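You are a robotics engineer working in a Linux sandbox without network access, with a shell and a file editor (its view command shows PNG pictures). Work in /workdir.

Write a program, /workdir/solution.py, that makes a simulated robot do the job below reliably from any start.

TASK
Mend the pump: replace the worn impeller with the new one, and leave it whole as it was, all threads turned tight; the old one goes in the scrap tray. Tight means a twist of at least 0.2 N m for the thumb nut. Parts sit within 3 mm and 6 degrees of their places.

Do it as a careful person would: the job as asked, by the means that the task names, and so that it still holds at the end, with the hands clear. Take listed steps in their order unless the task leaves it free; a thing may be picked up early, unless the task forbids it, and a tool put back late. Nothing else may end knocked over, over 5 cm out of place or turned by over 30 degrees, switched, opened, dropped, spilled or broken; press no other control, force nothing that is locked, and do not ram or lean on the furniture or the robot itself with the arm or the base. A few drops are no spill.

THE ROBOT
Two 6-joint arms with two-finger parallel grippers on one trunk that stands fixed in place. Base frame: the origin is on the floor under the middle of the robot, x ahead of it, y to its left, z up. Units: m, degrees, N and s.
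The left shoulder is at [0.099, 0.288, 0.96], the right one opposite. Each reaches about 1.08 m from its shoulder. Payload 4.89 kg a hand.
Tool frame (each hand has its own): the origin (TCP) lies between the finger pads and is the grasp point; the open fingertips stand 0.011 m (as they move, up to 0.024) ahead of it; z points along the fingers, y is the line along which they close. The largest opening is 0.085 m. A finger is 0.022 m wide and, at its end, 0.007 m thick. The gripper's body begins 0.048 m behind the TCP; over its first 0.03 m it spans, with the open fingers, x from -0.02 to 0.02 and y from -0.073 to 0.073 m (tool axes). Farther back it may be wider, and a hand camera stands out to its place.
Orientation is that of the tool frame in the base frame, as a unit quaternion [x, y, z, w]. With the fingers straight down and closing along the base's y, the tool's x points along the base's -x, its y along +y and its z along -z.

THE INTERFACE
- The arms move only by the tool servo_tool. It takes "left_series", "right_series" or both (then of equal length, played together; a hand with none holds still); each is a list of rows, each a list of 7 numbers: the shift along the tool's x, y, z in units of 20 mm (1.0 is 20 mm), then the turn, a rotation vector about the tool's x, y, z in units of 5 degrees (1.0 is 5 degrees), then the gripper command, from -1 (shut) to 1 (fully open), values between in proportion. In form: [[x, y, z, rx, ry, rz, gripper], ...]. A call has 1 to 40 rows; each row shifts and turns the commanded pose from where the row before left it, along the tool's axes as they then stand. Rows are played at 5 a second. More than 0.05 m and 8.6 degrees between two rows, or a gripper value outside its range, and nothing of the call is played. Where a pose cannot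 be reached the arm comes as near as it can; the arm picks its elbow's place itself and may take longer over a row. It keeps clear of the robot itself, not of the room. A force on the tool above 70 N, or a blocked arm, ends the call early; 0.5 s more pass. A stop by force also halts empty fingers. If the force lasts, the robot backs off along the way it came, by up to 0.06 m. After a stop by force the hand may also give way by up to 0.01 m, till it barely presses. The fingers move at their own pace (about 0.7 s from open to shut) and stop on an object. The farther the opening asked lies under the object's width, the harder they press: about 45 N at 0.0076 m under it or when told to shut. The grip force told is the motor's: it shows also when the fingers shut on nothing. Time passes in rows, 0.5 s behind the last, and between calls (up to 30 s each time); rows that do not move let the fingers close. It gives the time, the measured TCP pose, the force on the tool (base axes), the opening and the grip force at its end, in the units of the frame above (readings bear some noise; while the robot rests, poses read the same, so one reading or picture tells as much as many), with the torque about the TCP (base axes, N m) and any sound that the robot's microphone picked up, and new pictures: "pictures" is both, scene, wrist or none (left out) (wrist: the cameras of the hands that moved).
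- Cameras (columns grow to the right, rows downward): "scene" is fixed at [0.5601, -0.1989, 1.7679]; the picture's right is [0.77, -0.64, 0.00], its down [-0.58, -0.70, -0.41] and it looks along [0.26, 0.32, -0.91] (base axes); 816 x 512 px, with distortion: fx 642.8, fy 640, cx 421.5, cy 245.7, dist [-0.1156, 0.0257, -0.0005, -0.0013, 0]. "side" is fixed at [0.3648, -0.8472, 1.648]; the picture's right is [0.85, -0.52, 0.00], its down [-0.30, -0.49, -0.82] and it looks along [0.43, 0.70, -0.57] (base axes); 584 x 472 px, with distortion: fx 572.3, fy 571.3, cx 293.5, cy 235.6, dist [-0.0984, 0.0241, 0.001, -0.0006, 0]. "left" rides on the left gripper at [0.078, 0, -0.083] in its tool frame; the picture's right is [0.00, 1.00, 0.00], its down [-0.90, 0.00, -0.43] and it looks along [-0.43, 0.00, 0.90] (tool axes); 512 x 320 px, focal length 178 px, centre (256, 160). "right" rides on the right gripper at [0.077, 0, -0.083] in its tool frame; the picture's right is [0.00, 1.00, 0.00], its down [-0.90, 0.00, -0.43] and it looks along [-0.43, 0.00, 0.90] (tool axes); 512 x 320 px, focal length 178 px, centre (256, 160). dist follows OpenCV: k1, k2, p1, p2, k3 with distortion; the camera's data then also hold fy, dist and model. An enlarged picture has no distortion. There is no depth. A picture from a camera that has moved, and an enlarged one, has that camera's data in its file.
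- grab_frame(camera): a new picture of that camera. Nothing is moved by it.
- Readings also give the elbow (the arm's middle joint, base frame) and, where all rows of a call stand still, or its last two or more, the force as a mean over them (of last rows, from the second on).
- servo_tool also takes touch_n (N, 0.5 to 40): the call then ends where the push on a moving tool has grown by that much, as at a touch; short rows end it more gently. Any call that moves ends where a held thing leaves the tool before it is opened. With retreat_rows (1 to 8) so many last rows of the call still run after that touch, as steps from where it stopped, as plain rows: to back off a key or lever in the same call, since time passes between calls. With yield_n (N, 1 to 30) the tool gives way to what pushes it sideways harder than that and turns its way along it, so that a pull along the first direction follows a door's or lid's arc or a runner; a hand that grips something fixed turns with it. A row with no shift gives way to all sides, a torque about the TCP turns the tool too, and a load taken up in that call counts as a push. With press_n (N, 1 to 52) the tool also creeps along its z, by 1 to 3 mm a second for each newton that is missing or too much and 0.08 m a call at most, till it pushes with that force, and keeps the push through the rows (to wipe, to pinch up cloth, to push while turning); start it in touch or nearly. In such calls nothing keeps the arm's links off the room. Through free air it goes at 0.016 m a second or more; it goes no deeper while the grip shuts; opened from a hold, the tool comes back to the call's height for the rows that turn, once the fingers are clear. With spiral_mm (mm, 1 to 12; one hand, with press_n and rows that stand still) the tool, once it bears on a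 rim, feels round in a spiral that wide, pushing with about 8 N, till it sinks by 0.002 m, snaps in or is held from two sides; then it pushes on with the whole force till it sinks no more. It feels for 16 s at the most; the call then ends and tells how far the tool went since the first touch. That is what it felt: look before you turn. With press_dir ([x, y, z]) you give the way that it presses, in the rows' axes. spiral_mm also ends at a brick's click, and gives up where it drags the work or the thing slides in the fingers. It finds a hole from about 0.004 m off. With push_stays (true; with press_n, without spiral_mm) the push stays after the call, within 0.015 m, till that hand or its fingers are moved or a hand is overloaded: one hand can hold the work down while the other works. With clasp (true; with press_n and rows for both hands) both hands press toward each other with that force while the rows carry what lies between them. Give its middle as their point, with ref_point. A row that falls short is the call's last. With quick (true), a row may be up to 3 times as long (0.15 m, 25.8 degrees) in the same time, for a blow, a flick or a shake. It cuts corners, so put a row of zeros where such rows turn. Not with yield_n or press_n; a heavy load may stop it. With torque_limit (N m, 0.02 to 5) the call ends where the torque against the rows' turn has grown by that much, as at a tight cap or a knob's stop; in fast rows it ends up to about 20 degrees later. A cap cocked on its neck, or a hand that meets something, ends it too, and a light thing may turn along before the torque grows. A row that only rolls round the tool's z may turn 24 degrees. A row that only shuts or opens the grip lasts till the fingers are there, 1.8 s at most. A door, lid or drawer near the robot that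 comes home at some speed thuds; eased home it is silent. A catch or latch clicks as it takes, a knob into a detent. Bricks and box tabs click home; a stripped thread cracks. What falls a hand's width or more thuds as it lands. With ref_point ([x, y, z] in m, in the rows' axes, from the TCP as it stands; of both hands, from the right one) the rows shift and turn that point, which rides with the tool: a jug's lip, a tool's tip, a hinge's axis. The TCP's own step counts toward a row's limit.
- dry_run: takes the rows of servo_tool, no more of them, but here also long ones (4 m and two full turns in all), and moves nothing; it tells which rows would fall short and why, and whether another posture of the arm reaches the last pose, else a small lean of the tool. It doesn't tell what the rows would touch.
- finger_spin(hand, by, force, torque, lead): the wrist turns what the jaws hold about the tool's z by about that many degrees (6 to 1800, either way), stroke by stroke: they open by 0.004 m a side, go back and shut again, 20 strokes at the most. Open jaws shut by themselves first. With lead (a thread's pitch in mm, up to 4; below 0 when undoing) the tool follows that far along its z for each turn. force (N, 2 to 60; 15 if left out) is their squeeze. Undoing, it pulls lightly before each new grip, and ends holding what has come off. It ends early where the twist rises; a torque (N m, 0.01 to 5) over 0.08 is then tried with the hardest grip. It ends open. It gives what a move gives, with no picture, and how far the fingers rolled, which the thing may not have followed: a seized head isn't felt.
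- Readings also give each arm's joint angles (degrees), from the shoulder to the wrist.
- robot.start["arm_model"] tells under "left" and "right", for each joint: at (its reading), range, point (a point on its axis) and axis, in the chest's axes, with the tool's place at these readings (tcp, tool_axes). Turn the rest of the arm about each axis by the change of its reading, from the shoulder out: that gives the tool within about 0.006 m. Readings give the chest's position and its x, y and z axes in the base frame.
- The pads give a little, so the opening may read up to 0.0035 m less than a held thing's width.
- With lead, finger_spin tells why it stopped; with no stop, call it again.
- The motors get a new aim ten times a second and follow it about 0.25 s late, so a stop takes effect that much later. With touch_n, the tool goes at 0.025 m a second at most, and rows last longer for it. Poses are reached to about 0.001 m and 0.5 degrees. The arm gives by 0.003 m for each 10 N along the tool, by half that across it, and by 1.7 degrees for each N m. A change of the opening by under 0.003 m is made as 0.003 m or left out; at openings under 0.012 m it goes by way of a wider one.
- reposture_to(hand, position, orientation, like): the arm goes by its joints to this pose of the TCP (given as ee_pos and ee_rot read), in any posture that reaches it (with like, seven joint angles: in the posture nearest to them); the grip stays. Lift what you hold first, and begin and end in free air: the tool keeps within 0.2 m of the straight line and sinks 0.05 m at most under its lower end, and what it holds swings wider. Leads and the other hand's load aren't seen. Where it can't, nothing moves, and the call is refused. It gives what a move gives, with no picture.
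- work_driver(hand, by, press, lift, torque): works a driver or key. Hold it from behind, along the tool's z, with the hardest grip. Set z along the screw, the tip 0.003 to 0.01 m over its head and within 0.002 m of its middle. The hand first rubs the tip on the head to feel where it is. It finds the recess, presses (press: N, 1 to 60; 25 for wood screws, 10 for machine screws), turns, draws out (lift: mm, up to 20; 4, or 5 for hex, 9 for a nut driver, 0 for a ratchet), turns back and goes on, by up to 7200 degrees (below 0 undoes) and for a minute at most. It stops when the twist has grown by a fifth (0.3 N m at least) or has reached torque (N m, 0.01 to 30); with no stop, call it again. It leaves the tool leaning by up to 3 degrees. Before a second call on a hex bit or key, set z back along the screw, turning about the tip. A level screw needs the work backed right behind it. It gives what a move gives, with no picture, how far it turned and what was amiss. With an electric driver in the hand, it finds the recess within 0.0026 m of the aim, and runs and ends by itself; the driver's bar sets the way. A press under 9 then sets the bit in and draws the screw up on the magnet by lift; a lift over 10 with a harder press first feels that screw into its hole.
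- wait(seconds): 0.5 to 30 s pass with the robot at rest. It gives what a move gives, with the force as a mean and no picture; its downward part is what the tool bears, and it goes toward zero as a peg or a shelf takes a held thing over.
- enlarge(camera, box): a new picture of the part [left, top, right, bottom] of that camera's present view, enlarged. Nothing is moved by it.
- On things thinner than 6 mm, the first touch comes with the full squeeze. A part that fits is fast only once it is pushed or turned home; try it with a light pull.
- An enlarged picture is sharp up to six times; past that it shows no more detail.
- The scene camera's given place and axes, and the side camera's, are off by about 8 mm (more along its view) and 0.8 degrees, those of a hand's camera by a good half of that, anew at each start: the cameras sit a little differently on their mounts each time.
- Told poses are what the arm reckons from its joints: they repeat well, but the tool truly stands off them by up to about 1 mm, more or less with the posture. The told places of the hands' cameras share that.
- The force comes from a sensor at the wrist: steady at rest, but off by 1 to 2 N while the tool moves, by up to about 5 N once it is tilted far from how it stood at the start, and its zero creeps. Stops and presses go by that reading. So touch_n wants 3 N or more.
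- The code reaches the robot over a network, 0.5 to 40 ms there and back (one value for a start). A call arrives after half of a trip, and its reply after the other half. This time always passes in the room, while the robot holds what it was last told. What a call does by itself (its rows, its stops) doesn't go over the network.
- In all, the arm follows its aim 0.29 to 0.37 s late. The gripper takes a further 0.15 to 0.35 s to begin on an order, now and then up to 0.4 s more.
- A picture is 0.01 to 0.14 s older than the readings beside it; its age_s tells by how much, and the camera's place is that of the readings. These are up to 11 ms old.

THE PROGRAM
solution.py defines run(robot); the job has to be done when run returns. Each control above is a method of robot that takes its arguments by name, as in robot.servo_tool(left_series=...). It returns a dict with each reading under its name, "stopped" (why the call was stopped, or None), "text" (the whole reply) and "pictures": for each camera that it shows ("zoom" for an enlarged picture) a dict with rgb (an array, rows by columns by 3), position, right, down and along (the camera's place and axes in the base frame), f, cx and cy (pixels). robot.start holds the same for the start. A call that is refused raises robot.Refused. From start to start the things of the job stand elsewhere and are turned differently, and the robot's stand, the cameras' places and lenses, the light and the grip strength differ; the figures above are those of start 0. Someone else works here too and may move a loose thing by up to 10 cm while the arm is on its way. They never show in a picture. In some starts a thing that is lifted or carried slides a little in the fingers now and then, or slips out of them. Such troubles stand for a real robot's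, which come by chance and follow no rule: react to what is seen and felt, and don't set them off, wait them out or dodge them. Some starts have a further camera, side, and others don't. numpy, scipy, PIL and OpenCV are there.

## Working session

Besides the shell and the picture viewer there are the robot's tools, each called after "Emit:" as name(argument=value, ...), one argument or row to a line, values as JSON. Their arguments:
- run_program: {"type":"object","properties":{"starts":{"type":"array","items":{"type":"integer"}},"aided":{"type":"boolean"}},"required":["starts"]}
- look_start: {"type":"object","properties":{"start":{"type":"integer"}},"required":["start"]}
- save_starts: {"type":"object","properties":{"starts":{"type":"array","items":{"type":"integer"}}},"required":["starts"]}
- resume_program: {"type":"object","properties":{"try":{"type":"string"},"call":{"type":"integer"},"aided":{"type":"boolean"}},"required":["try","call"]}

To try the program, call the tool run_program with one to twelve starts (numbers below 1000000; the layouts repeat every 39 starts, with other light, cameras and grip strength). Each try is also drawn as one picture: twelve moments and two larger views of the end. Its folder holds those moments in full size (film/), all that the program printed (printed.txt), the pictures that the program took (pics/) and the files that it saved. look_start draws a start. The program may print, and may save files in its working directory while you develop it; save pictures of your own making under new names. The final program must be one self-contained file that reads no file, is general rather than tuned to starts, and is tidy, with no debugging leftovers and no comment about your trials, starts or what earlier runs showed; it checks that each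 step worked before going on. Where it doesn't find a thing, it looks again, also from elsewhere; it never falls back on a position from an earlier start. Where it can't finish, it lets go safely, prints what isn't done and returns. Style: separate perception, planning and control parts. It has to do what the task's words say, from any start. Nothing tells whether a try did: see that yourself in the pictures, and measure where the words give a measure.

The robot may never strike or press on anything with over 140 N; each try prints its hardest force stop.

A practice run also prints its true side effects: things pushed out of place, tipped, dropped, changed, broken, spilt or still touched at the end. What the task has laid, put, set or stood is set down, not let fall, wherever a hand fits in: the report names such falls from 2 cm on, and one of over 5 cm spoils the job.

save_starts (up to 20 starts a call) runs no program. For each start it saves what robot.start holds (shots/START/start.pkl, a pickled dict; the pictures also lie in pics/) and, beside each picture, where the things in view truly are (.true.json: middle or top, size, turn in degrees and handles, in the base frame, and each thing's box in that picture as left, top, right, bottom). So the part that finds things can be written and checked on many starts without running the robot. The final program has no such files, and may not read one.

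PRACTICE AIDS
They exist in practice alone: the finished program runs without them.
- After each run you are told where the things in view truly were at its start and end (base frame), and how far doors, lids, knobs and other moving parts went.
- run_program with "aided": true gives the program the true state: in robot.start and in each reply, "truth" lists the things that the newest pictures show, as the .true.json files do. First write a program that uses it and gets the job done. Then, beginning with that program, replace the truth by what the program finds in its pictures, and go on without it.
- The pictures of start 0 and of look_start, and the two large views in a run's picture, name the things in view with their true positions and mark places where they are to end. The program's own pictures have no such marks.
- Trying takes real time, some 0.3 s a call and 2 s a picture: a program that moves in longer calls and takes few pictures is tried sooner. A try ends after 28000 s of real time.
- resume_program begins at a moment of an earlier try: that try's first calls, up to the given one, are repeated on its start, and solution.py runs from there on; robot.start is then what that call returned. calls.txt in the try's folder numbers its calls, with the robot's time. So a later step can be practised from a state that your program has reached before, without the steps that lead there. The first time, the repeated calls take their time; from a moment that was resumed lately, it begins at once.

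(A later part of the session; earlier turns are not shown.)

Emit:
run_program(
  starts=[2,3,4,5,9,12,13,14],
  aided=true,
)

```text
start 2: the program ran to its end; ended at 108 s after 59 calls; force stops 0; side effects: none; picture: runs/011_start2/film.png
truly, at the start (base frame, m): new impeller middle [0.815, -0.114, 0.739], turned -163.0 degrees; pump cover middle [0.829, 0.16, 0.821], turned -90.0 degrees; thumb nut middle [0.835, 0.22, 0.809], turned -90.0 degrees; thumb nut middle [0.835, 0.1, 0.809], turned -90.0 degrees; scrap tray top [0.855, -0.28, 0.729], turned -90.0 degrees
truly, at the end (base frame, m): new impeller middle [0.815, -0.114, 0.739], turned -163.0 degrees; pump cover middle [0.829, 0.16, 0.821], turned -90.0 degrees; thumb nut middle [0.835, 0.22, 0.809], turned -90.0 degrees; thumb nut middle [0.835, 0.1, 0.809], turned -90.0 degrees; scrap tray top [0.855, -0.28, 0.729], turned -90.0 degrees
rvey>measure_pump>sight_pump>view
    find WHOLE_PUMP guess [829.  170.8 701.3   0.   -0.   -0.4] -> None share 0.00 (1.7s)
Setback: the left hand's camera does not find the pump.
  #51 t91 l 4r  p[830.  171.1 933.3] yaw-8.3 lean0.2 j7 0 gap85.1 F[-0.4  0.6 -0.3] Tz-0.020 recover>back_off>move ** left joints allow a turn about the tool's z of: [170.0, -170.0]
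      miss [-0.   0.2  1.1] [-0.  -0.1  0.1]
  #52 t95 l 14r  p[ 480.4  520.5 1040.2] yaw31.4 lean0.3 j7 -0 gap85.1 F[1.1 0.4 0.1] Tz-0.030 get_ready>survey>rest>travel>move ** left joints allow a turn about the tool's z of: [170.0, -170.0]
      miss [0.3 0.5 0.3] [-0.3  0.2 -0. ]
  #53 t96 r 2r  p[ 479.7 -519.7 1039.3] yaw-31.4 lean0.1 j7 0 gap85.1 F[-0.1 -0.2 -0.4] Tz0.000 get_ready>survey>rest>travel>move ** right joints allow a turn about the tool's z of: [170.0, -170.0]
      miss [-0.2  0.3 -0.6] [-0.1  0.   0. ]
  #54 grab_frame {'camera': 'scene'} get_ready>survey>view
  #55 grab_frame {'camera': 'side'} get_ready>survey>view
    find WHOLE_PUMP guess [850.   0. 730.   0.   0.   0.] -> [829.  170.8 701.2   0.   -0.   -0.4] share 0.79 (1.7s)
  #56 t101 l 14r  p[828.9 170.8 902.5] yaw-8.4 lean0.3 j7 0 gap85.1 F[-0.5  1.1  0.5] Tz-0.020 get_ready>survey>measure_pump>travel>move ** left joints allow a turn about the tool's z of: [170.0, -170.0]
      miss [-0.1 -0.   0.5] [ 0.2 -0.1  0. ]
  #57 enlarge {'camera': 'left', 'box': [152, 60, 347, 182]} get_ready>survey>measure_pump>sight_pump>view
    find WHOLE_PUMP guess [829.  170.8 701.2   0.   -0.   -0.4] -> None share 0.00 (1.7s)
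Setback: the left hand's camera does not find the pump.
Giving up, as there were too many setbacks. Not done: find the pump, the new impeller and the tray; take off the first nut; take off the second nut; take off the cover; take off the inlet plate; put the worn impeller in the scrap tray; fit the new impeller; fit the inlet plate; fit the cover; start the first nut; screw down the second nut; screw down the first nut; tighten both nuts.
  #58 t104 l 4r  p[829.5 171.2 932.8] yaw-8.4 lean0.2 j7 0 gap85.1 F[-0.3  0.  -0.5] Tz-0.010 leave>recover>back_off>move ** left joints allow a turn about the tool's z of: [170.0, -170.0]
      miss [0.6 0.4 0.3] [0.  0.1 0. ]
  #59 t108 l 14r  p[ 480.3  520.3 1039.1] yaw31.5 lean0.1 j7 0 gap85.1 F[ 0.1  0.2 -0.3] Tz-0.010 leave>rest>travel>move ** left joints allow a turn about the tool's z of: [170.0, -170.0]
      miss [ 0.2  0.3 -0.8] [ 0.  -0.1 -0. ]
sim 107.9 real 174 calls 59

start 3: the program ran to its end; ended at 758 s after 397 calls; force stops 0; side effects: none; picture: runs/011_start3/film.png
truly, at the start (base frame, m): new impeller middle [0.83, 0.022, 0.739], turned -2.0 degrees; pump cover middle [0.829, 0.26, 0.821], turned -90.0 degrees; thumb nut middle [0.835, 0.32, 0.809], turned -90.0 degrees; thumb nut middle [0.835, 0.2, 0.809], turned -90.0 degrees; scrap tray top [0.855, -0.18, 0.729], turned -90.0 degrees; scrap tray middle [0.855, -0.18, 0.737], turned -90.0 degrees
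truly, at the end (base frame, m): new impeller middle [0.835, 0.26, 0.791], turned 0.0 degrees; pump cover middle [0.829, 0.259, 0.821], turned -90.0 degrees; thumb nut middle [0.835, 0.32, 0.81], turned -20.0 degrees; thumb nut middle [0.835, 0.2, 0.809], turned 145.0 degrees; worn impeller middle [0.855, -0.18, 0.743], turned 180.0 degrees; scrap tray top [0.855, -0.18, 0.729], turned -90.0 degrees
_nut ** left joints allow a turn about the tool's z of: [260.0, -80.0]
      miss [ 0.   0.5 -0. ] [ 0.2 -0.   0.1]
  #388 t744 l 1r  p[834.9 200.  829.7] yaw83.8 lean0.3 j7 90 gap25.9 F[-0.8  0.7  1.7] Tz0.020 tighten_nuts>tighten>regrip_nut>shut_on>set_fingers ** left joints allow a turn about the tool's z of: [260.0, -80.0]
  #389 t745 l 38r {'torque_limit': 0.32} p[834.9 200.  829.7] yaw82.8 lean0.2 j7 89 gap26.2 F[0.4 0.8 0.7] Tz-0.170 tighten_nuts>tighten>tighten STOP row 2 (left hand): torque ** left joints allow a turn about the tool's z of: [260.0, -80.0]
  #390 t746 l 1r  p[835.  200.  829.7] yaw83.4 lean0.2 j7 90 gap35.3 F[0.4 0.8 0.7] Tz0.010 tighten_nuts>tighten>set_fingers ** left joints allow a turn about the tool's z of: [260.0, -80.0]
  #391 t748 l 3r  p[834.7 200.  859.5] yaw84.0 lean0.3 j7 90 gap35.3 F[ 0.3  0.8 -0.3] Tz-0.020 tighten_nuts>tighten>check_seated>back_off>move ** left joints allow a turn about the tool's z of: [260.0, -80.0]
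      miss [-0.3 -0.  -0.2] [0.1 0.1 0.6]
  #392 t749 l 2r  p[834.9 200.1 886.8] yaw84.5 lean0.1 j7 91 gap35.3 F[0.7 0.5 0. ] Tz-0.030 tighten_nuts>tighten>check_seated>travel>move ** left joints allow a turn about the tool's z of: [260.0, -80.0]
      miss [ 0.2  0.1 -0. ] [-0.2  0.   0.5]
  #393 t752 l 13r  p[835.  199.8 889.2] yaw-6.1 lean0.2 j7 0 gap35.3 F[0.4 0.2 0.7] Tz-0.020 tighten_nuts>tighten>check_seated>travel>move ** left joints allow a turn about the tool's z of: [170.0, -170.0]
      miss [ 0.   0.3 -0.4] [-0.  -0.2  0.2]
  #394 enlarge {'camera': 'left', 'box': [214, 135, 299, 188]} tighten_nuts>tighten>check_seated>view
    find NUT guess [835.  199.5 800.3  -0.    0.   -0. ] -> [834.1 199.7 801.2   0.7   0.6  -0. ] share 0.86 (0.1s)
    check_seated NUT [-0.  -0.  -0.3  0.2 -0.3 -0. ] share 0.88
Done: tighten both nuts.
  #395 t753 l 1r  p[835.  199.8 889.3] yaw-6.1 lean0.2 j7 0 gap44.1 F[0.8 0.1 0.9] Tz-0.020 leave>recover>set_fingers ** left joints allow a turn about the tool's z of: [170.0, -170.0]
  #396 t755 l 3r  p[834.6 199.8 919.1] yaw-6.1 lean0.2 j7 0 gap44.4 F[0.5 0.  0.1] Tz-0.040 leave>recover>back_off>move ** left joints allow a turn about the tool's z of: [170.0, -170.0]
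      miss [-0.4  0.  -0.2] [-0.  0.  0.]
  #397 t758 l 14r  p[ 480.   519.5 1039.9] yaw31.3 lean0.3 j7 0 gap44.1 F[ 0.5  0.3 -0.3] Tz-0.010 leave>rest>travel>move ** left joints allow a turn about the tool's z of: [170.0, -170.0]
      miss [-0.1 -0.4 -0.3] [ 0.   0.3 -0.1]
sim 758.3 real 1179 calls 397

start 4: the program ran to its end; ended at 114 s after 59 calls; force stops 0; side effects: none; picture: runs/011_start4/film.png
truly, at the start (base frame, m): new impeller middle [0.781, -0.168, 0.739], turned -7.0 degrees; pump cover middle [0.879, 0.11, 0.821], turned -90.0 degrees; thumb nut middle [0.885, 0.17, 0.809], turned -90.0 degrees; thumb nut middle [0.885, 0.05, 0.809], turned -90.0 degrees; scrap tray top [0.926, -0.117, 0.729], turned 58.0 degrees
truly, at the end (base frame, m): new impeller middle [0.781, -0.168, 0.739], turned -7.0 degrees; pump cover middle [0.879, 0.11, 0.821], turned -90.0 degrees; thumb nut middle [0.885, 0.17, 0.809], turned -90.0 degrees; thumb nut middle [0.885, 0.05, 0.809], turned -90.0 degrees; scrap tray top [0.926, -0.117, 0.729], turned 58.0 degrees
ure_pump>sight_pump>view
    find WHOLE_PUMP guess [887.  131.  711.1   0.    0.   -0.5] -> None share 0.00 (1.7s)
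Setback: the left hand's camera does not find the pump.
  #51 t97 l 4r  p[886.8 130.7 942.9] yaw-10.6 lean0.3 j7 -0 gap85.3 F[ 0.1  0.4 -0.3] Tz0.010 recover>back_off>move ** left joints allow a turn about the tool's z of: [170.0, -170.0]
      miss [0.  0.2 0.7] [-0.  -0.1 -0. ]
  #52 t100 l 16r  p[ 480.5  520.5 1040. ] yaw31.5 lean0.3 j7 -0 gap85.3 F[ 0.1 -0.2  0. ] Tz0.000 get_ready>survey>rest>travel>move ** left joints allow a turn about the tool's z of: [170.0, -170.0]
      miss [ 0.3  0.6 -0.1] [-0.3  0.  -0. ]
  #53 t102 r 2r  p[ 480.  -520.1 1040.1] yaw-31.6 lean0.1 j7 0 gap85.3 F[-0.2 -0.3 -0.3] Tz-0.010 get_ready>survey>rest>travel>move ** right joints allow a turn about the tool's z of: [170.0, -170.0]
      miss [-0.  0.  0.] [ 0.   0.1 -0.1]
  #54 grab_frame {'camera': 'scene'} get_ready>survey>view
  #55 grab_frame {'camera': 'side'} get_ready>survey>view
    find WHOLE_PUMP guess [850.   0. 730.   0.   0.   0.] -> [887.  131.  711.1   0.    0.   -0.5] share 0.82 (1.7s)
  #56 t107 l 16r  p[886.7 130.3 911.6] yaw-10.6 lean0.3 j7 0 gap85.3 F[-0.4  0.1  0.4] Tz0.000 get_ready>survey>measure_pump>travel>move ** left joints allow a turn about the tool's z of: [170.0, -170.0]
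      miss [-0.3 -0.7 -0.3] [ 0.   0.3 -0.1]
  #57 enlarge {'camera': 'left', 'box': [151, 59, 352, 184]} get_ready>survey>measure_pump>sight_pump>view
    find WHOLE_PUMP guess [887.  131.  711.1   0.    0.   -0.5] -> None share 0.00 (1.7s)
Setback: the left hand's camera does not find the pump.
Giving up, as there were too many setbacks. Not done: find the pump, the new impeller and the tray; take off the first nut; take off the second nut; take off the cover; take off the inlet plate; put the worn impeller in the scrap tray; fit the new impeller; fit the inlet plate; fit the cover; start the first nut; screw down the second nut; screw down the first nut; tighten both nuts.
  #58 t110 l 3r  p[886.9 130.2 941.7] yaw-10.4 lean0.3 j7 0 gap85.3 F[-0.6  0.1 -0.4] Tz0.000 leave>recover>back_off>move ** left joints allow a turn about the tool's z of: [170.0, -170.0]
      miss [ 0.2 -0.1  0.1] [ 0.  -0.   0.1]
  #59 t114 l 16r  p[ 480.3  521.1 1038.9] yaw31.2 lean0.1 j7 -0 gap85.3 F[ 0.3 -0.2  0.8] Tz0.000 leave>rest>travel>move ** left joints allow a turn about the tool's z of: [170.0, -170.0]
      miss [ 0.1  1.2 -1.2] [ 0.1  0.  -0.3]
sim 114.2 real 174 calls 59

start 5: the program ran to its end; ended at 765 s after 399 calls; force stops 0; side effects: none; picture: runs/011_start5/film.png
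truly, at the start (base frame, m): new impeller middle [0.792, 0.242, 0.739], turned 39.0 degrees; pump cover middle [0.829, 0.11, 0.821], turned -90.0 degrees; thumb nut middle [0.835, 0.17, 0.809], turned -90.0 degrees; thumb nut middle [0.835, 0.05, 0.809], turned -90.0 degrees; scrap tray top [0.884, -0.11, 0.729], turned -40.0 degrees
truly, at the end (base frame, m): new impeller middle [0.835, 0.11, 0.791], turned 91.0 degrees; pump cover middle [0.829, 0.109, 0.821], turned -90.0 degrees; thumb nut middle [0.835, 0.17, 0.81], turned 8.0 degrees; thumb nut middle [0.835, 0.05, 0.809], turned 159.0 degrees; worn impeller middle [0.884, -0.11, 0.743], turned -165.0 degrees; scrap tray top [0.884, -0.11, 0.729], turned -40.0 degrees
ip_nut ** left joints allow a turn about the tool's z of: [260.0, -80.0]
      miss [-0.   0.3  0.6] [-0.1  0.1 -0. ]
  #390 t750 l 1r  p[835.1  50.1 830.4] yaw73.4 lean0.1 j7 90 gap26.4 F[0.2 0.7 2.1] Tz-0.020 tighten_nuts>tighten>regrip_nut>shut_on>set_fingers ** left joints allow a turn about the tool's z of: [260.0, -80.0]
  #391 t751 l 38r {'torque_limit': 0.32} p[835.1  50.1 830.3] yaw68.7 lean0.1 j7 85 gap26.0 F[-0.1  0.1  0.9] Tz-0.260 tighten_nuts>tighten>tighten STOP row 3 (left hand): torque ** left joints allow a turn about the tool's z of: [260.0, -90.0]
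  #392 t753 l 1r  p[835.1  50.  830.3] yaw69.4 lean0.1 j7 86 gap35.2 F[0.1 0.2 0.5] Tz0.040 tighten_nuts>tighten>set_fingers ** left joints allow a turn about the tool's z of: [260.0, -90.0]
  #393 t754 l 3r  p[834.9  50.2 860.7] yaw70.2 lean0.1 j7 87 gap35.2 F[-0.3  0.5  0.4] Tz0.030 tighten_nuts>tighten>check_seated>back_off>move ** left joints allow a turn about the tool's z of: [260.0, -80.0]
      miss [-0.2  0.2  0.4] [0.  0.  0.8]
  #394 t755 l 2r  p[834.8  50.  886.3] yaw70.7 lean0.1 j7 87 gap35.2 F[ 0.  -0.1  0.2] Tz0.030 tighten_nuts>tighten>check_seated>travel>move ** left joints allow a turn about the tool's z of: [260.0, -80.0]
      miss [-0.1 -0.2 -0.6] [0.  0.  0.5]
  #395 t758 l 12r  p[834.8  50.1 890.5] yaw-16.4 lean0.1 j7 0 gap35.2 F[0.  0.1 0.1] Tz0.030 tighten_nuts>tighten>check_seated>travel>move ** left joints allow a turn about the tool's z of: [170.0, -170.0]
      miss [-0.3  0.2  0.8] [0.  0.1 0.1]
  #396 enlarge {'camera': 'left', 'box': [214, 133, 300, 187]} tighten_nuts>tighten>check_seated>view
    find NUT guess [835.1  49.9 800.4   0.    0.    0.2] -> [834.3  49.6 800.5  -1.1   1.    0.2] share 0.85 (0.1s)
    check_seated NUT [-0.  -0.  -0.9  0.3 -0.4 -0. ] share 0.82
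Done: tighten both nuts.
  #397 t760 l 1r  p[834.8  50.1 890.4] yaw-16.3 lean0.1 j7 0 gap44.4 F[0.1 0.1 0. ] Tz0.030 leave>recover>set_fingers ** left joints allow a turn about the tool's z of: [170.0, -170.0]
  #398 t761 l 4r  p[834.7  49.9 920. ] yaw-16.3 lean0.1 j7 0 gap44.4 F[-0.2  0.2  0.3] Tz0.020 leave>recover>back_off>move ** left joints allow a turn about the tool's z of: [170.0, -170.0]
      miss [-0.1 -0.2 -0.4] [-0. -0.  0.]
  #399 t765 l 17r  p[ 477.6  519.  1040.6] yaw31.7 lean0.3 j7 0 gap44.4 F[-0.1 -0.1  0.3] Tz0.030 leave>rest>travel>move ** left joints allow a turn about the tool's z of: [170.0, -170.0]
      miss [-2.3 -1.   0.6] [ 0.3 -0.2  0.2]
sim 765.4 real 1215 calls 399

start 9: the program ran to its end; ended at 755 s after 423 calls; force stops 0; side effects: none; picture: runs/011_start9/film.png
truly, at the start (base frame, m): new impeller middle [0.897, 0.02, 0.739], turned -52.0 degrees; inlet plate middle [0.885, 0.26, 0.799], turned -90.0 degrees; pump cover middle [0.879, 0.26, 0.821], turned -90.0 degrees; thumb nut middle [0.885, 0.32, 0.809], turned -90.0 degrees; thumb nut middle [0.885, 0.2, 0.809], turned -90.0 degrees; scrap tray top [0.905, -0.18, 0.729], turned -90.0 degrees
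truly, at the end (base frame, m): new impeller middle [0.885, 0.26, 0.791], turned 0.0 degrees; inlet plate middle [0.885, 0.26, 0.799], turned -90.0 degrees; pump cover middle [0.879, 0.259, 0.821], turned -90.0 degrees; thumb nut middle [0.885, 0.32, 0.81], turned 11.0 degrees; thumb nut middle [0.885, 0.2, 0.809], turned 139.0 degrees; worn impeller middle [0.907, -0.18, 0.743], turned 180.0 degrees; scrap tray top [0.905, -0.18, 0.729], turned -90.0 degrees
s>tighten>regrip_nut ** left joints allow a turn about the tool's z of: [260.0, -80.0]
      miss [0.  0.2 0.5] [-0.4  0.1 -0.1]
  #414 t742 l 1r  p[885.4 200.3 830.7] yaw83.8 lean0.4 j7 90 gap26.4 F[0.9 0.5 1. ] Tz-0.140 tighten_nuts>tighten>regrip_nut>shut_on>set_fingers ** left joints allow a turn about the tool's z of: [260.0, -80.0]
  #415 t743 l 38r {'torque_limit': 0.32} p[885.4 200.1 830.7] yaw78.7 lean0.4 j7 84 gap26.1 F[0.6 0.3 0.6] Tz-0.280 tighten_nuts>tighten>tighten STOP row 3 (left hand): torque ** left joints allow a turn about the tool's z of: [260.0, -90.0]
  #416 t744 l 1r  p[885.4 200.1 830.7] yaw79.1 lean0.4 j7 85 gap35.3 F[0.6 0.1 0.5] Tz0.010 tighten_nuts>tighten>set_fingers ** left joints allow a turn about the tool's z of: [260.0, -90.0]
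  #417 t745 l 3r  p[885.6 200.4 860.4] yaw79.1 lean0.4 j7 85 gap35.3 F[0.2 0.7 0.7] Tz-0.010 tighten_nuts>tighten>check_seated>back_off>move ** left joints allow a turn about the tool's z of: [260.0, -90.0]
      miss [ 0.2  0.3 -0.3] [ 0. -0.  0.]
  #418 t746 l 2r  p[885.4 200.3 887.8] yaw79.1 lean0.4 j7 85 gap35.3 F[-0.3  0.   1.1] Tz-0.010 tighten_nuts>tighten>check_seated>travel>move ** left joints allow a turn about the tool's z of: [260.0, -90.0]
      miss [-0.2 -0.1  0.3] [-0.  0. -0.]
  #419 t749 l 12r  p[885.5 200.1 890.4] yaw-5.5 lean0.3 j7 0 gap35.3 F[0.1 0.6 0.5] Tz-0.010 tighten_nuts>tighten>check_seated>travel>move ** left joints allow a turn about the tool's z of: [170.0, -170.0]
      miss [0.2 0.1 0.1] [-0.2 -0.2  0.4]
  #420 enlarge {'camera': 'left', 'box': [216, 137, 301, 190]} tighten_nuts>tighten>check_seated>view
    find NUT guess [885.3 200.  801.   -0.   -0.    0. ] -> [884.3 199.6 801.7  -0.9   1.    0. ] share 0.91 (0.1s)
    check_seated NUT [-0.  -0.  -0.7  0.4  0.  -0. ] share 0.89
Done: tighten both nuts.
  #421 t750 l 1r  p[885.6 200.1 890.4] yaw-5.5 lean0.3 j7 0 gap43.9 F[0.2 0.8 0.5] Tz0.000 leave>recover>set_fingers ** left joints allow a turn about the tool's z of: [170.0, -170.0]
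  #422 t752 l 4r  p[885.7 200.7 920. ] yaw-5.5 lean0.3 j7 0 gap43.9 F[-0.2  0.4  0.6] Tz-0.010 leave>recover>back_off>move ** left joints allow a turn about the tool's z of: [170.0, -170.0]
      miss [ 0.1  0.6 -0.4] [-0. -0.  0.]
  #423 t755 l 15r  p[ 479.1  517.9 1040.8] yaw31.6 lean0.2 j7 0 gap43.9 F[0.3 0.6 0.8] Tz0.000 leave>rest>travel>move ** left joints allow a turn about the tool's z of: [170.0, -170.0]
      miss [-0.8 -2.   1. ] [0.2 0.1 0.1]
sim 755.3 real 1197 calls 423

start 12: the program ran to its end; ended at 112 s after 59 calls; force stops 0; side effects: none; picture: runs/011_start12/film.png
truly, at the start (base frame, m): new impeller middle [0.945, -0.057, 0.739], turned 136.0 degrees; pump cover middle [0.829, 0.06, 0.821], turned -90.0 degrees; thumb nut middle [0.835, 0.12, 0.809], turned -90.0 degrees; thumb nut middle [0.835, 0.0, 0.809], turned -90.0 degrees; scrap tray top [0.83, -0.286, 0.729], turned 155.0 degrees; scrap tray middle [0.83, -0.286, 0.737], turned 155.0 degrees
truly, at the end (base frame, m): new impeller middle [0.945, -0.057, 0.739], turned 136.0 degrees; pump cover middle [0.829, 0.06, 0.821], turned -90.0 degrees; thumb nut middle [0.835, 0.12, 0.809], turned -90.0 degrees; thumb nut middle [0.835, 0.0, 0.809], turned -90.0 degrees; scrap tray top [0.83, -0.286, 0.729], turned 155.0 degrees
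_pump>sight_pump>view
    find WHOLE_PUMP guess [820.1  53.4 739.3   0.    0.   -0.3] -> None share 0.00 (1.7s)
Setback: the left hand's camera does not find the pump.
  #51 t95 l 3r  p[819.5  52.5 969.7] yaw-16.6 lean0.2 j7 0 gap85.3 F[ 0.7 -0.4 -0.5] Tz-0.010 recover>back_off>move ** left joints allow a turn about the tool's z of: [170.0, -170.0]
      miss [-0.5 -0.2  0.3] [-0.  0.  0.]
  #52 t99 l 16r  p[ 480.9  520.2 1040.8] yaw31.2 lean0.1 j7 -0 gap85.3 F[ 0.9 -0.5  0.4] Tz-0.010 get_ready>survey>rest>travel>move ** left joints allow a turn about the tool's z of: [170.0, -170.0]
      miss [0.6 0.3 0.7] [ 0.1  0.  -0.3]
  #53 t100 r 2r  p[ 480.3 -520.5 1040.5] yaw-31.5 lean0.2 j7 0 gap85.3 F[-0.1  0.5 -0.1] Tz0.000 get_ready>survey>rest>travel>move ** right joints allow a turn about the tool's z of: [170.0, -170.0]
      miss [ 0.2 -0.4  0.4] [-0.1 -0.1  0. ]
  #54 grab_frame {'camera': 'scene'} get_ready>survey>view
  #55 grab_frame {'camera': 'side'} get_ready>survey>view
    find WHOLE_PUMP guess [850.   0. 730.   0.   0.   0.] -> [820.1  53.4 739.1   0.    0.   -0.3] share 0.75 (1.6s)
  #56 t105 l 16r  p[820.7  54.2 938.5] yaw-16.7 lean0.3 j7 -0 gap85.3 F[ 0.3  0.2 -0.1] Tz0.000 get_ready>survey>measure_pump>travel>move ** left joints allow a turn about the tool's z of: [170.0, -170.0]
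      miss [ 0.6  0.8 -1.4] [ 0.2  0.1 -0.1]
  #57 enlarge {'camera': 'left', 'box': [139, 50, 358, 187]} get_ready>survey>measure_pump>sight_pump>view
    find WHOLE_PUMP guess [820.1  53.4 739.1   0.    0.   -0.3] -> None share 0.00 (1.7s)
Setback: the left hand's camera does not find the pump.
Giving up, as there were too many setbacks. Not done: find the pump, the new impeller and the tray; take off the first nut; take off the second nut; take off the cover; take off the inlet plate; put the worn impeller in the scrap tray; fit the new impeller; fit the inlet plate; fit the cover; start the first nut; screw down the second nut; screw down the first nut; tighten both nuts.
  #58 t108 l 3r  p[821.3  54.2 968.6] yaw-16.6 lean0.2 j7 -0 gap85.3 F[ 0.3 -0.3  0. ] Tz-0.030 leave>recover>back_off>move ** left joints allow a turn about the tool's z of: [170.0, -170.0]
      miss [ 0.6 -0.   0.1] [-0.1  0.   0.1]
  #59 t112 l 16r  p[ 480.   520.  1040.2] yaw31.4 lean0.1 j7 -0 gap85.3 F[ 1.  -0.4  0.1] Tz-0.010 leave>rest>travel>move ** left joints allow a turn about the tool's z of: [170.0, -170.0]
      miss [-0.3  0.1  0.1] [-0.1 -0.  -0. ]
sim 112.0 real 176 calls 59

start 13: the program ran to its end; ended at 737 s after 396 calls; force stops 0; side effects: none; picture: runs/011_start13/film.png
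truly, at the start (base frame, m): new impeller middle [0.74, 0.031, 0.739], turned 6.0 degrees; pump cover middle [0.829, 0.16, 0.821], turned -90.0 degrees; thumb nut middle [0.835, 0.22, 0.809], turned -90.0 degrees; thumb nut middle [0.835, 0.1, 0.809], turned -90.0 degrees; scrap tray top [0.907, -0.057, 0.729], turned 126.0 degrees; scrap tray middle [0.907, -0.057, 0.737], turned 126.0 degrees
truly, at the end (base frame, m): new impeller middle [0.835, 0.16, 0.791], turned 90.0 degrees; pump cover middle [0.829, 0.159, 0.821], turned -90.0 degrees; thumb nut middle [0.835, 0.22, 0.81], turned -16.0 degrees; thumb nut middle [0.835, 0.1, 0.809], turned 173.0 degrees; worn impeller middle [0.907, -0.057, 0.743], turned -165.0 degrees; scrap tray top [0.907, -0.057, 0.729], turned 126.0 degrees
 joints allow a turn about the tool's z of: [260.0, -80.0]
      miss [ 0.   0.  -0.2] [ 0.2 -0.3  0.2]
  #387 t722 l 1r  p[835.3 100.3 829.8] yaw77.0 lean0.2 j7 90 gap26.4 F[ 0.7 -0.5  0.1] Tz0.110 tighten_nuts>tighten>regrip_nut>shut_on>set_fingers ** left joints allow a turn about the tool's z of: [260.0, -80.0]
  #388 t723 l 38r {'torque_limit': 0.32} p[835.3 100.3 829.7] yaw76.0 lean0.3 j7 89 gap26.8 F[-0.1 -0.4 -0.2] Tz-0.110 tighten_nuts>tighten>tighten STOP row 2 (left hand): torque ** left joints allow a turn about the tool's z of: [260.0, -80.0]
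  #389 t724 l 1r  p[835.3 100.3 829.7] yaw76.6 lean0.2 j7 90 gap35.6 F[ 0.  -0.5  0.3] Tz0.020 tighten_nuts>tighten>set_fingers ** left joints allow a turn about the tool's z of: [260.0, -80.0]
  #390 t726 l 3r  p[835.  100.3 860.2] yaw77.1 lean0.3 j7 90 gap35.6 F[ 0.3 -1.  -0.6] Tz0.010 tighten_nuts>tighten>check_seated>back_off>move ** left joints allow a turn about the tool's z of: [260.0, -80.0]
      miss [-0.3 -0.   0.5] [-0.1 -0.1  0.5]
  #391 t727 l 2r  p[835.1 100.4 887.2] yaw77.1 lean0.3 j7 90 gap35.6 F[ 0.1 -0.9 -0.7] Tz0.030 tighten_nuts>tighten>check_seated>travel>move ** left joints allow a turn about the tool's z of: [260.0, -80.0]
      miss [0.1 0.1 0.1] [-0. -0.  0.]
  #392 t730 l 13r  p[834.9 100.1 889.2] yaw-12.7 lean0.3 j7 0 gap35.6 F[ 0.1 -0.6 -0.5] Tz0.010 tighten_nuts>tighten>check_seated>travel>move ** left joints allow a turn about the tool's z of: [170.0, -170.0]
      miss [-0.2 -0.3 -0.7] [-0.3 -0.2  0.5]
  #393 enlarge {'camera': 'left', 'box': [213, 133, 298, 186]} tighten_nuts>tighten>check_seated>view
    find NUT guess [835.1 100.4 800.6   0.    0.   -0. ] -> [834.7 100.5 801.4  -0.3   0.9  -0. ] share 0.91 (0.0s)
    check_seated NUT [-0.  -0.   0.2 -0.5  0.4 -0. ] share 0.88
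Done: tighten both nuts.
  #394 t731 l 1r  p[834.9 100.  889.2] yaw-12.7 lean0.3 j7 0 gap44.4 F[ 0.2 -0.2 -0.7] Tz0.010 leave>recover>set_fingers ** left joints allow a turn about the tool's z of: [170.0, -170.0]
  #395 t733 l 3r  p[834.7 100.  919.1] yaw-12.7 lean0.3 j7 0 gap44.4 F[ 0.4 -0.7 -0.7] Tz0.010 leave>recover>back_off>move ** left joints allow a turn about the tool's z of: [170.0, -170.0]
      miss [-0.2  0.  -0.1] [ 0. -0.  0.]
  #396 t737 l 16r  p[ 479.5  518.8 1040.3] yaw31.6 lean0.0 j7 0 gap44.4 F[-0.2 -1.  -0.2] Tz0.010 leave>rest>travel>move ** left joints allow a turn about the tool's z of: [170.0, -170.0]
      miss [-0.6 -1.1  0.3] [-0.   0.   0.1]
sim 736.6 real 1164 calls 396

start 14: the program ran to its end; ended at 356 s after 184 calls; force stops 0; side effects: none; picture: runs/011_start14/film.png
truly, at the start (base frame, m): new impeller middle [0.797, -0.003, 0.739], turned -95.0 degrees; pump cover middle [0.829, 0.16, 0.821], turned -90.0 degrees; thumb nut middle [0.835, 0.22, 0.809], turned -90.0 degrees; thumb nut middle [0.835, 0.1, 0.809], turned -90.0 degrees; scrap tray top [0.855, -0.28, 0.729], turned -90.0 degrees
truly, at the end (base frame, m): new impeller middle [0.797, -0.003, 0.739], turned -95.0 degrees; inlet plate middle [0.695, 0.51, 0.737], turned -46.0 degrees; pump cover middle [0.766, 0.406, 0.75], turned -63.0 degrees; thumb nut middle [0.695, 0.28, 0.733], turned -60.0 degrees; thumb nut middle [0.686, 0.2, 0.733], turned -69.0 degrees; worn impeller middle [0.835, 0.16, 0.791], turned -90.0 degrees; scrap tray top [0.855, -0.28, 0.729], turned -90.0 degrees
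 gap30.0 F[-0.5  0.1 -0.5] Tz-0.010 recover>back_off>move ** left joints allow a turn about the tool's z of: [180.0, -170.0]
      miss [-1.2 -0.4 -1.1] [-0.3  0.5  0. ]
  #176 t342 l 6r  p[700.3 510.9 788.6] yaw15.0 lean18.3 j7 -4 gap30.0 F[0.1 0.  0. ] Tz-0.020 recover>put_aside>bring_over>travel>move ** left joints allow a turn about the tool's z of: [170.0, -180.0]
      miss [-0.9 -0.7 -1.4] [-0.3  0.3  0.1]
  #177 enlarge {'camera': 'left', 'box': [150, 128, 351, 254]} recover>put_aside>set_down>check_hold>view_of_load>view
      truth inlet plate [0.695, 0.509, 0.763] yaw -47.0 tilt 15 foot [0.738, 0.789]
      truth pump cover [0.766, 0.406, 0.75] yaw -63.0 tilt 0 foot [0.725, 0.775]
    held PLATE at [-4.8  0.1 34.9] change [ -4.3  -0.    0.9   0.  -15.1  -0. ] share 0.97 (3.2s)
  #178 t346 l 3r  p[706.4 513.4 788.4] yaw14.8 lean33.3 j7 -4 gap30.0 F[-0.5 -0.1 -0.3] Tz-0.010 recover>put_aside>set_down>move ** left joints allow a turn about the tool's z of: [170.0, -180.0]
      miss [-0.3  0.3 -0.5] [-0.3  0.2 -0.1]
  #179 t348 l 11r {'touch_n': 5.0} p[706.6 513.  760.5] yaw14.8 lean33.3 j7 -4 gap30.0 F[-0.1  0.2  0.8] Tz0.020 recover>put_aside>set_down>feel STOP row 9 (left hand): touch; the commanded pose now lies on the row's line, as far along as the tool got ** left joints allow a turn about the tool's z of: [170.0, -180.0]
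  #180 t350 l 1r  p[706.5 513.  760.5] yaw14.8 lean33.3 j7 -4 gap46.0 F[-0.2  0.2  0.6] Tz0.020 recover>put_aside>set_down>release>set_fingers ** left joints allow a turn about the tool's z of: [170.0, -180.0]
  #181 t351 l 3r  p[706.7 513.1 790.3] yaw14.7 lean33.1 j7 -4 gap46.0 F[-0.2  0.  -0.4] Tz-0.020 recover>put_aside>set_down>back_off>move ** left joints allow a turn about the tool's z of: [170.0, -180.0]
      miss [ 0.2  0.1 -0.2] [ 0.  -0.3 -0. ]
  #182 t352 l 1r  p[706.7 513.1 790.3] yaw14.7 lean33.1 j7 -4 gap54.7 F[-0.2  0.1 -0.4] Tz-0.010 leave>recover>set_fingers ** left joints allow a turn about the tool's z of: [170.0, -180.0]
  #183 t354 l 3r  p[706.6 513.3 820.4] yaw14.7 lean33.1 j7 -4 gap54.7 F[-0.2  0.2  0.1] Tz0.000 leave>recover>back_off>move ** left joints allow a turn about the tool's z of: [170.0, -180.0]
      miss [-0.1  0.2  0.1] [ 0. -0.  0.]
  #184 t356 l 9r  p[ 478.9  519.1 1039.4] yaw31.4 lean0.3 j7 0 gap54.7 F[0.1 0.1 0.2] Tz0.000 leave>rest>travel>move ** left joints allow a turn about the tool's z of: [170.0, -170.0]
      miss [-0.9 -0.9 -0.5] [ 0.3 -0.  -0. ]
sim 356.1 real 611 calls 184
```

```bash
cd /workdir; ls; ls runs; wc -l src/*; cat dev/build.sh; cat dev/dbg.py
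```

```text
data
dev
pics
runs
shots
solution.py
src
start0
002_start0
003_start0
004_start0
005_start0
006_start1
007_start1
008_start1
009_start1
010_start0
010_start1
011_start12
011_start13
011_start14
011_start2
011_start3
011_start4
011_start5
011_start9
  198 src/a_shapes.py
  361 src/b_perception.py
  195 src/c_planning.py
  141 src/d_control.py
  490 src/e_job.py
 1385 total
#!/bin/bash
cd /workdir
cat src/[a-e]_*.py > solution.py
if [ "$1" != clean ]; then cat dev/dbg.py >> solution.py; fi
python3 -c "import ast,sys; ast.parse(open('/workdir/solution.py').read())" && wc -l solution.py


# ---- debug harness (development only)
import pickle as _pickle, time as _time, traceback as _tb, sys as _sys
np.set_printoptions(precision=1, suppress=True, linewidth=220)
_S = {"n": 0, "t": 0.0, "truth": {}, "k": 0}
def _show(p): return None if p is None else np.r_[p[:3, 3] * 1000, turn_of(p)]
def _stack():
    return ">".join(f.name for f in _tb.extract_stack()[:-2] if not f.name.startswith(("_", "<")) and f.name not in ("run", "attempt", "call") and "solution" in f.filename)
def _name(shape): return next(k for k, v in globals().items() if v is shape)
def _overlay(view, shape, place, tag):
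    k = 1.5 if view.size[0] < 900 else 1
    im = cv2.resize(np.clip(view.image, 0, 255).astype("u1")[:, :, ::-1], None, fx=k, fy=k)
    if place is not None:
        w = apply(place, shape.points); seen = view.sees(w) & ~hidden_by_solids(shape.solids, shape.points, apply(inv(place), view.frame[:3, 3]))
        for (u, v), s in zip((view.project(w) + .5) * k - .5, seen):
            if abs(u) < 1e4 and abs(v) < 1e4: cv2.circle(im, (int(u * 16), int(v * 16)), 18, (0, 255, 0) if s else (255, 0, 255), -1, cv2.LINE_AA, 4)
    _S["k"] += 1
    cv2.putText(im, f"{_S['n']} {tag}", (3, 20), 0, 0.7, (255, 255, 0), 2)
    cv2.imwrite(f"o{_S['n']:03d}_{_S['k']:03d}_{tag.split()[0]}.jpg", im)
def _keep(view, shape, guess, result, kind, *more):
    v = dict(view.__dict__); v["image"] = cv2.imencode(".png", np.clip(view.image + .5, 0, 255).astype("u1"))[1]
    if v["load"] is not None: v["load"] = (_name(v["load"][0]), v["load"][1])
    _pickle.dump(dict(view=v, shape=_name(shape), guess=guess, result=result, kind=kind, more=more, stack=_stack()), open(f"v{_S['n']:03d}_{_S['k']:03d}_{kind}_{_name(shape)}.pkl", "wb"))
class _Robot:
    def __init__(self, robot): self._r = robot; self.start = robot.start; self.Refused = robot.Refused
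    def __getattr__(self, name):
        def call(**kw):
            r = getattr(self._r, name)(**kw); _S["n"] += 1; _S["t"] = r.get("time", _S["t"])
            if name == "servo_tool":
                s = "left" if "left_series" in kw else "right"
                T = pose(r[s + "_ee_pos"]); T[:3, :3] = Rotation.from_quat(r[s + "_ee_rot"]).as_matrix()
                opt = {k: v for k, v in kw.items() if "series" not in k}
                print(f"  #{_S['n']} t{r['time']:.0f} {s[0]} {len(kw[s + '_series'])}r {opt or ''} p{T[:3, 3] * 1000} yaw{yaw_of(T):.1f} lean{lean_of(T):.1f} j7 {r[s + '_joint angles'][6]:.0f} gap{r[s + '_finger_gap'] * 1000:.1f} F{np.array(r[s + '_wrist_force'])} Tz{r[s + '_ft_torque'][2]:.3f} {_stack()}"
                      + (" STOP " + r['stopped'].replace("stopped in ", "").replace("; the commanded pose is now the measured one", "").replace("the force on the tool changed by as much as was asked", "touch").replace("the torque grew by the amount asked", "torque") if r["stopped"] else "") + "".join(" ** " + l for l in r["text"].splitlines() if l.strip() and not l.startswith(("left_", "right_", "time", "chest", "truth", "stopped"))and len(l) < 300))
            else:
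                print(f"  #{_S['n']} {name} {kw} {_stack()}")
            for th in r.get("truth") or []:
                if "centre" not in th: continue
                key = (th["name"], tuple(th["centre"]), th.get("tilt"), th.get("yaw"))
                if key not in _S["truth"] and name != "servo_tool":
                    _S["truth"][key] = 1; print("      truth", th["name"], th["centre"], "yaw", th.get("yaw"), "tilt", th.get("tilt"), "foot", th.get("foot_top_z"))
            return r
        return call
_find, _fif, _run, _calibrate, _seated = find, find_in_fingers, run, calibrate, Repair.check_seated
def find(view, shape, guess, reach, *a, **k):
    t = _time.process_time(); p = _find(view, shape, guess, reach, *a, **k)
    share = match(view, shape, p, 2.5).share if p is not None else 0
    print(f"    find {_name(shape)} guess {_show(guess)} -> {_show(p)} share {share:.2f} ({_time.process_time() - t:.1f}s)")
    _overlay(view, shape, p if p is not None else guess, f"{_name(shape)} {share:.2f}"); _keep(view, shape, guess, p, "find", reach, k.get("play"))
    return p
def find_in_fingers(view, shape, hold):
    t = _time.process_time(); p = _fif(view, shape, hold)
    share = match(view, shape, p, 2.5).share if p is not None else 0
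    print(f"    held {_name(shape)} at {hold[:3, 3] * 1000} change {None if p is None else np.r_[(p - hold)[:3, 3] * 1000, turn_of(p @ inv(hold))]} share {share:.2f} ({_time.process_time() - t:.1f}s)")
    _overlay(view, shape, p if p is not None else hold, f"held{_name(shape)} {share:.2f}"); _keep(view, shape, hold, p, "held")
    return p
def calibrate(*a):
    r = _calibrate(*a); print("    calibrate", _show(r[0]), "mount", np.array2string(_show(r[1]), precision=2), "share", round(r[2], 2)); return r
_fit = fit
def fit(view, shape, guess, play, doubt):
    r = _fit(view, shape, guess, play, doubt)
    who = _sys._getframe(1).f_code.co_name
    if who.startswith(("check", "grasp")):
        print(f"    {who} {_name(shape)} {np.r_[(r[0] - guess)[:3, 3] * 1000, turn_of(r[0] @ inv(guess))]} share {r[1].share:.2f}"); _overlay(view, shape, r[0], f"{who}{_name(shape)} {r[1].share:.2f}"); _keep(view, shape, guess, r[0], who)
    return r
_heed = Arm._heed_readings
def _heeding(self):
    print(f"      miss {(self.tool - self.aim)[:3, 3] * 1000} {turn_of(self.tool @ inv(self.aim))}"); _heed(self)
Arm._heed_readings = _heeding
def run(robot):
    t = _time.time()
    try: _run(_Robot(robot))
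    except Exception: print(_tb.format_exc())
    print("sim", _S["t"], "real", round(_time.time() - t), "calls", _S["n"])
```

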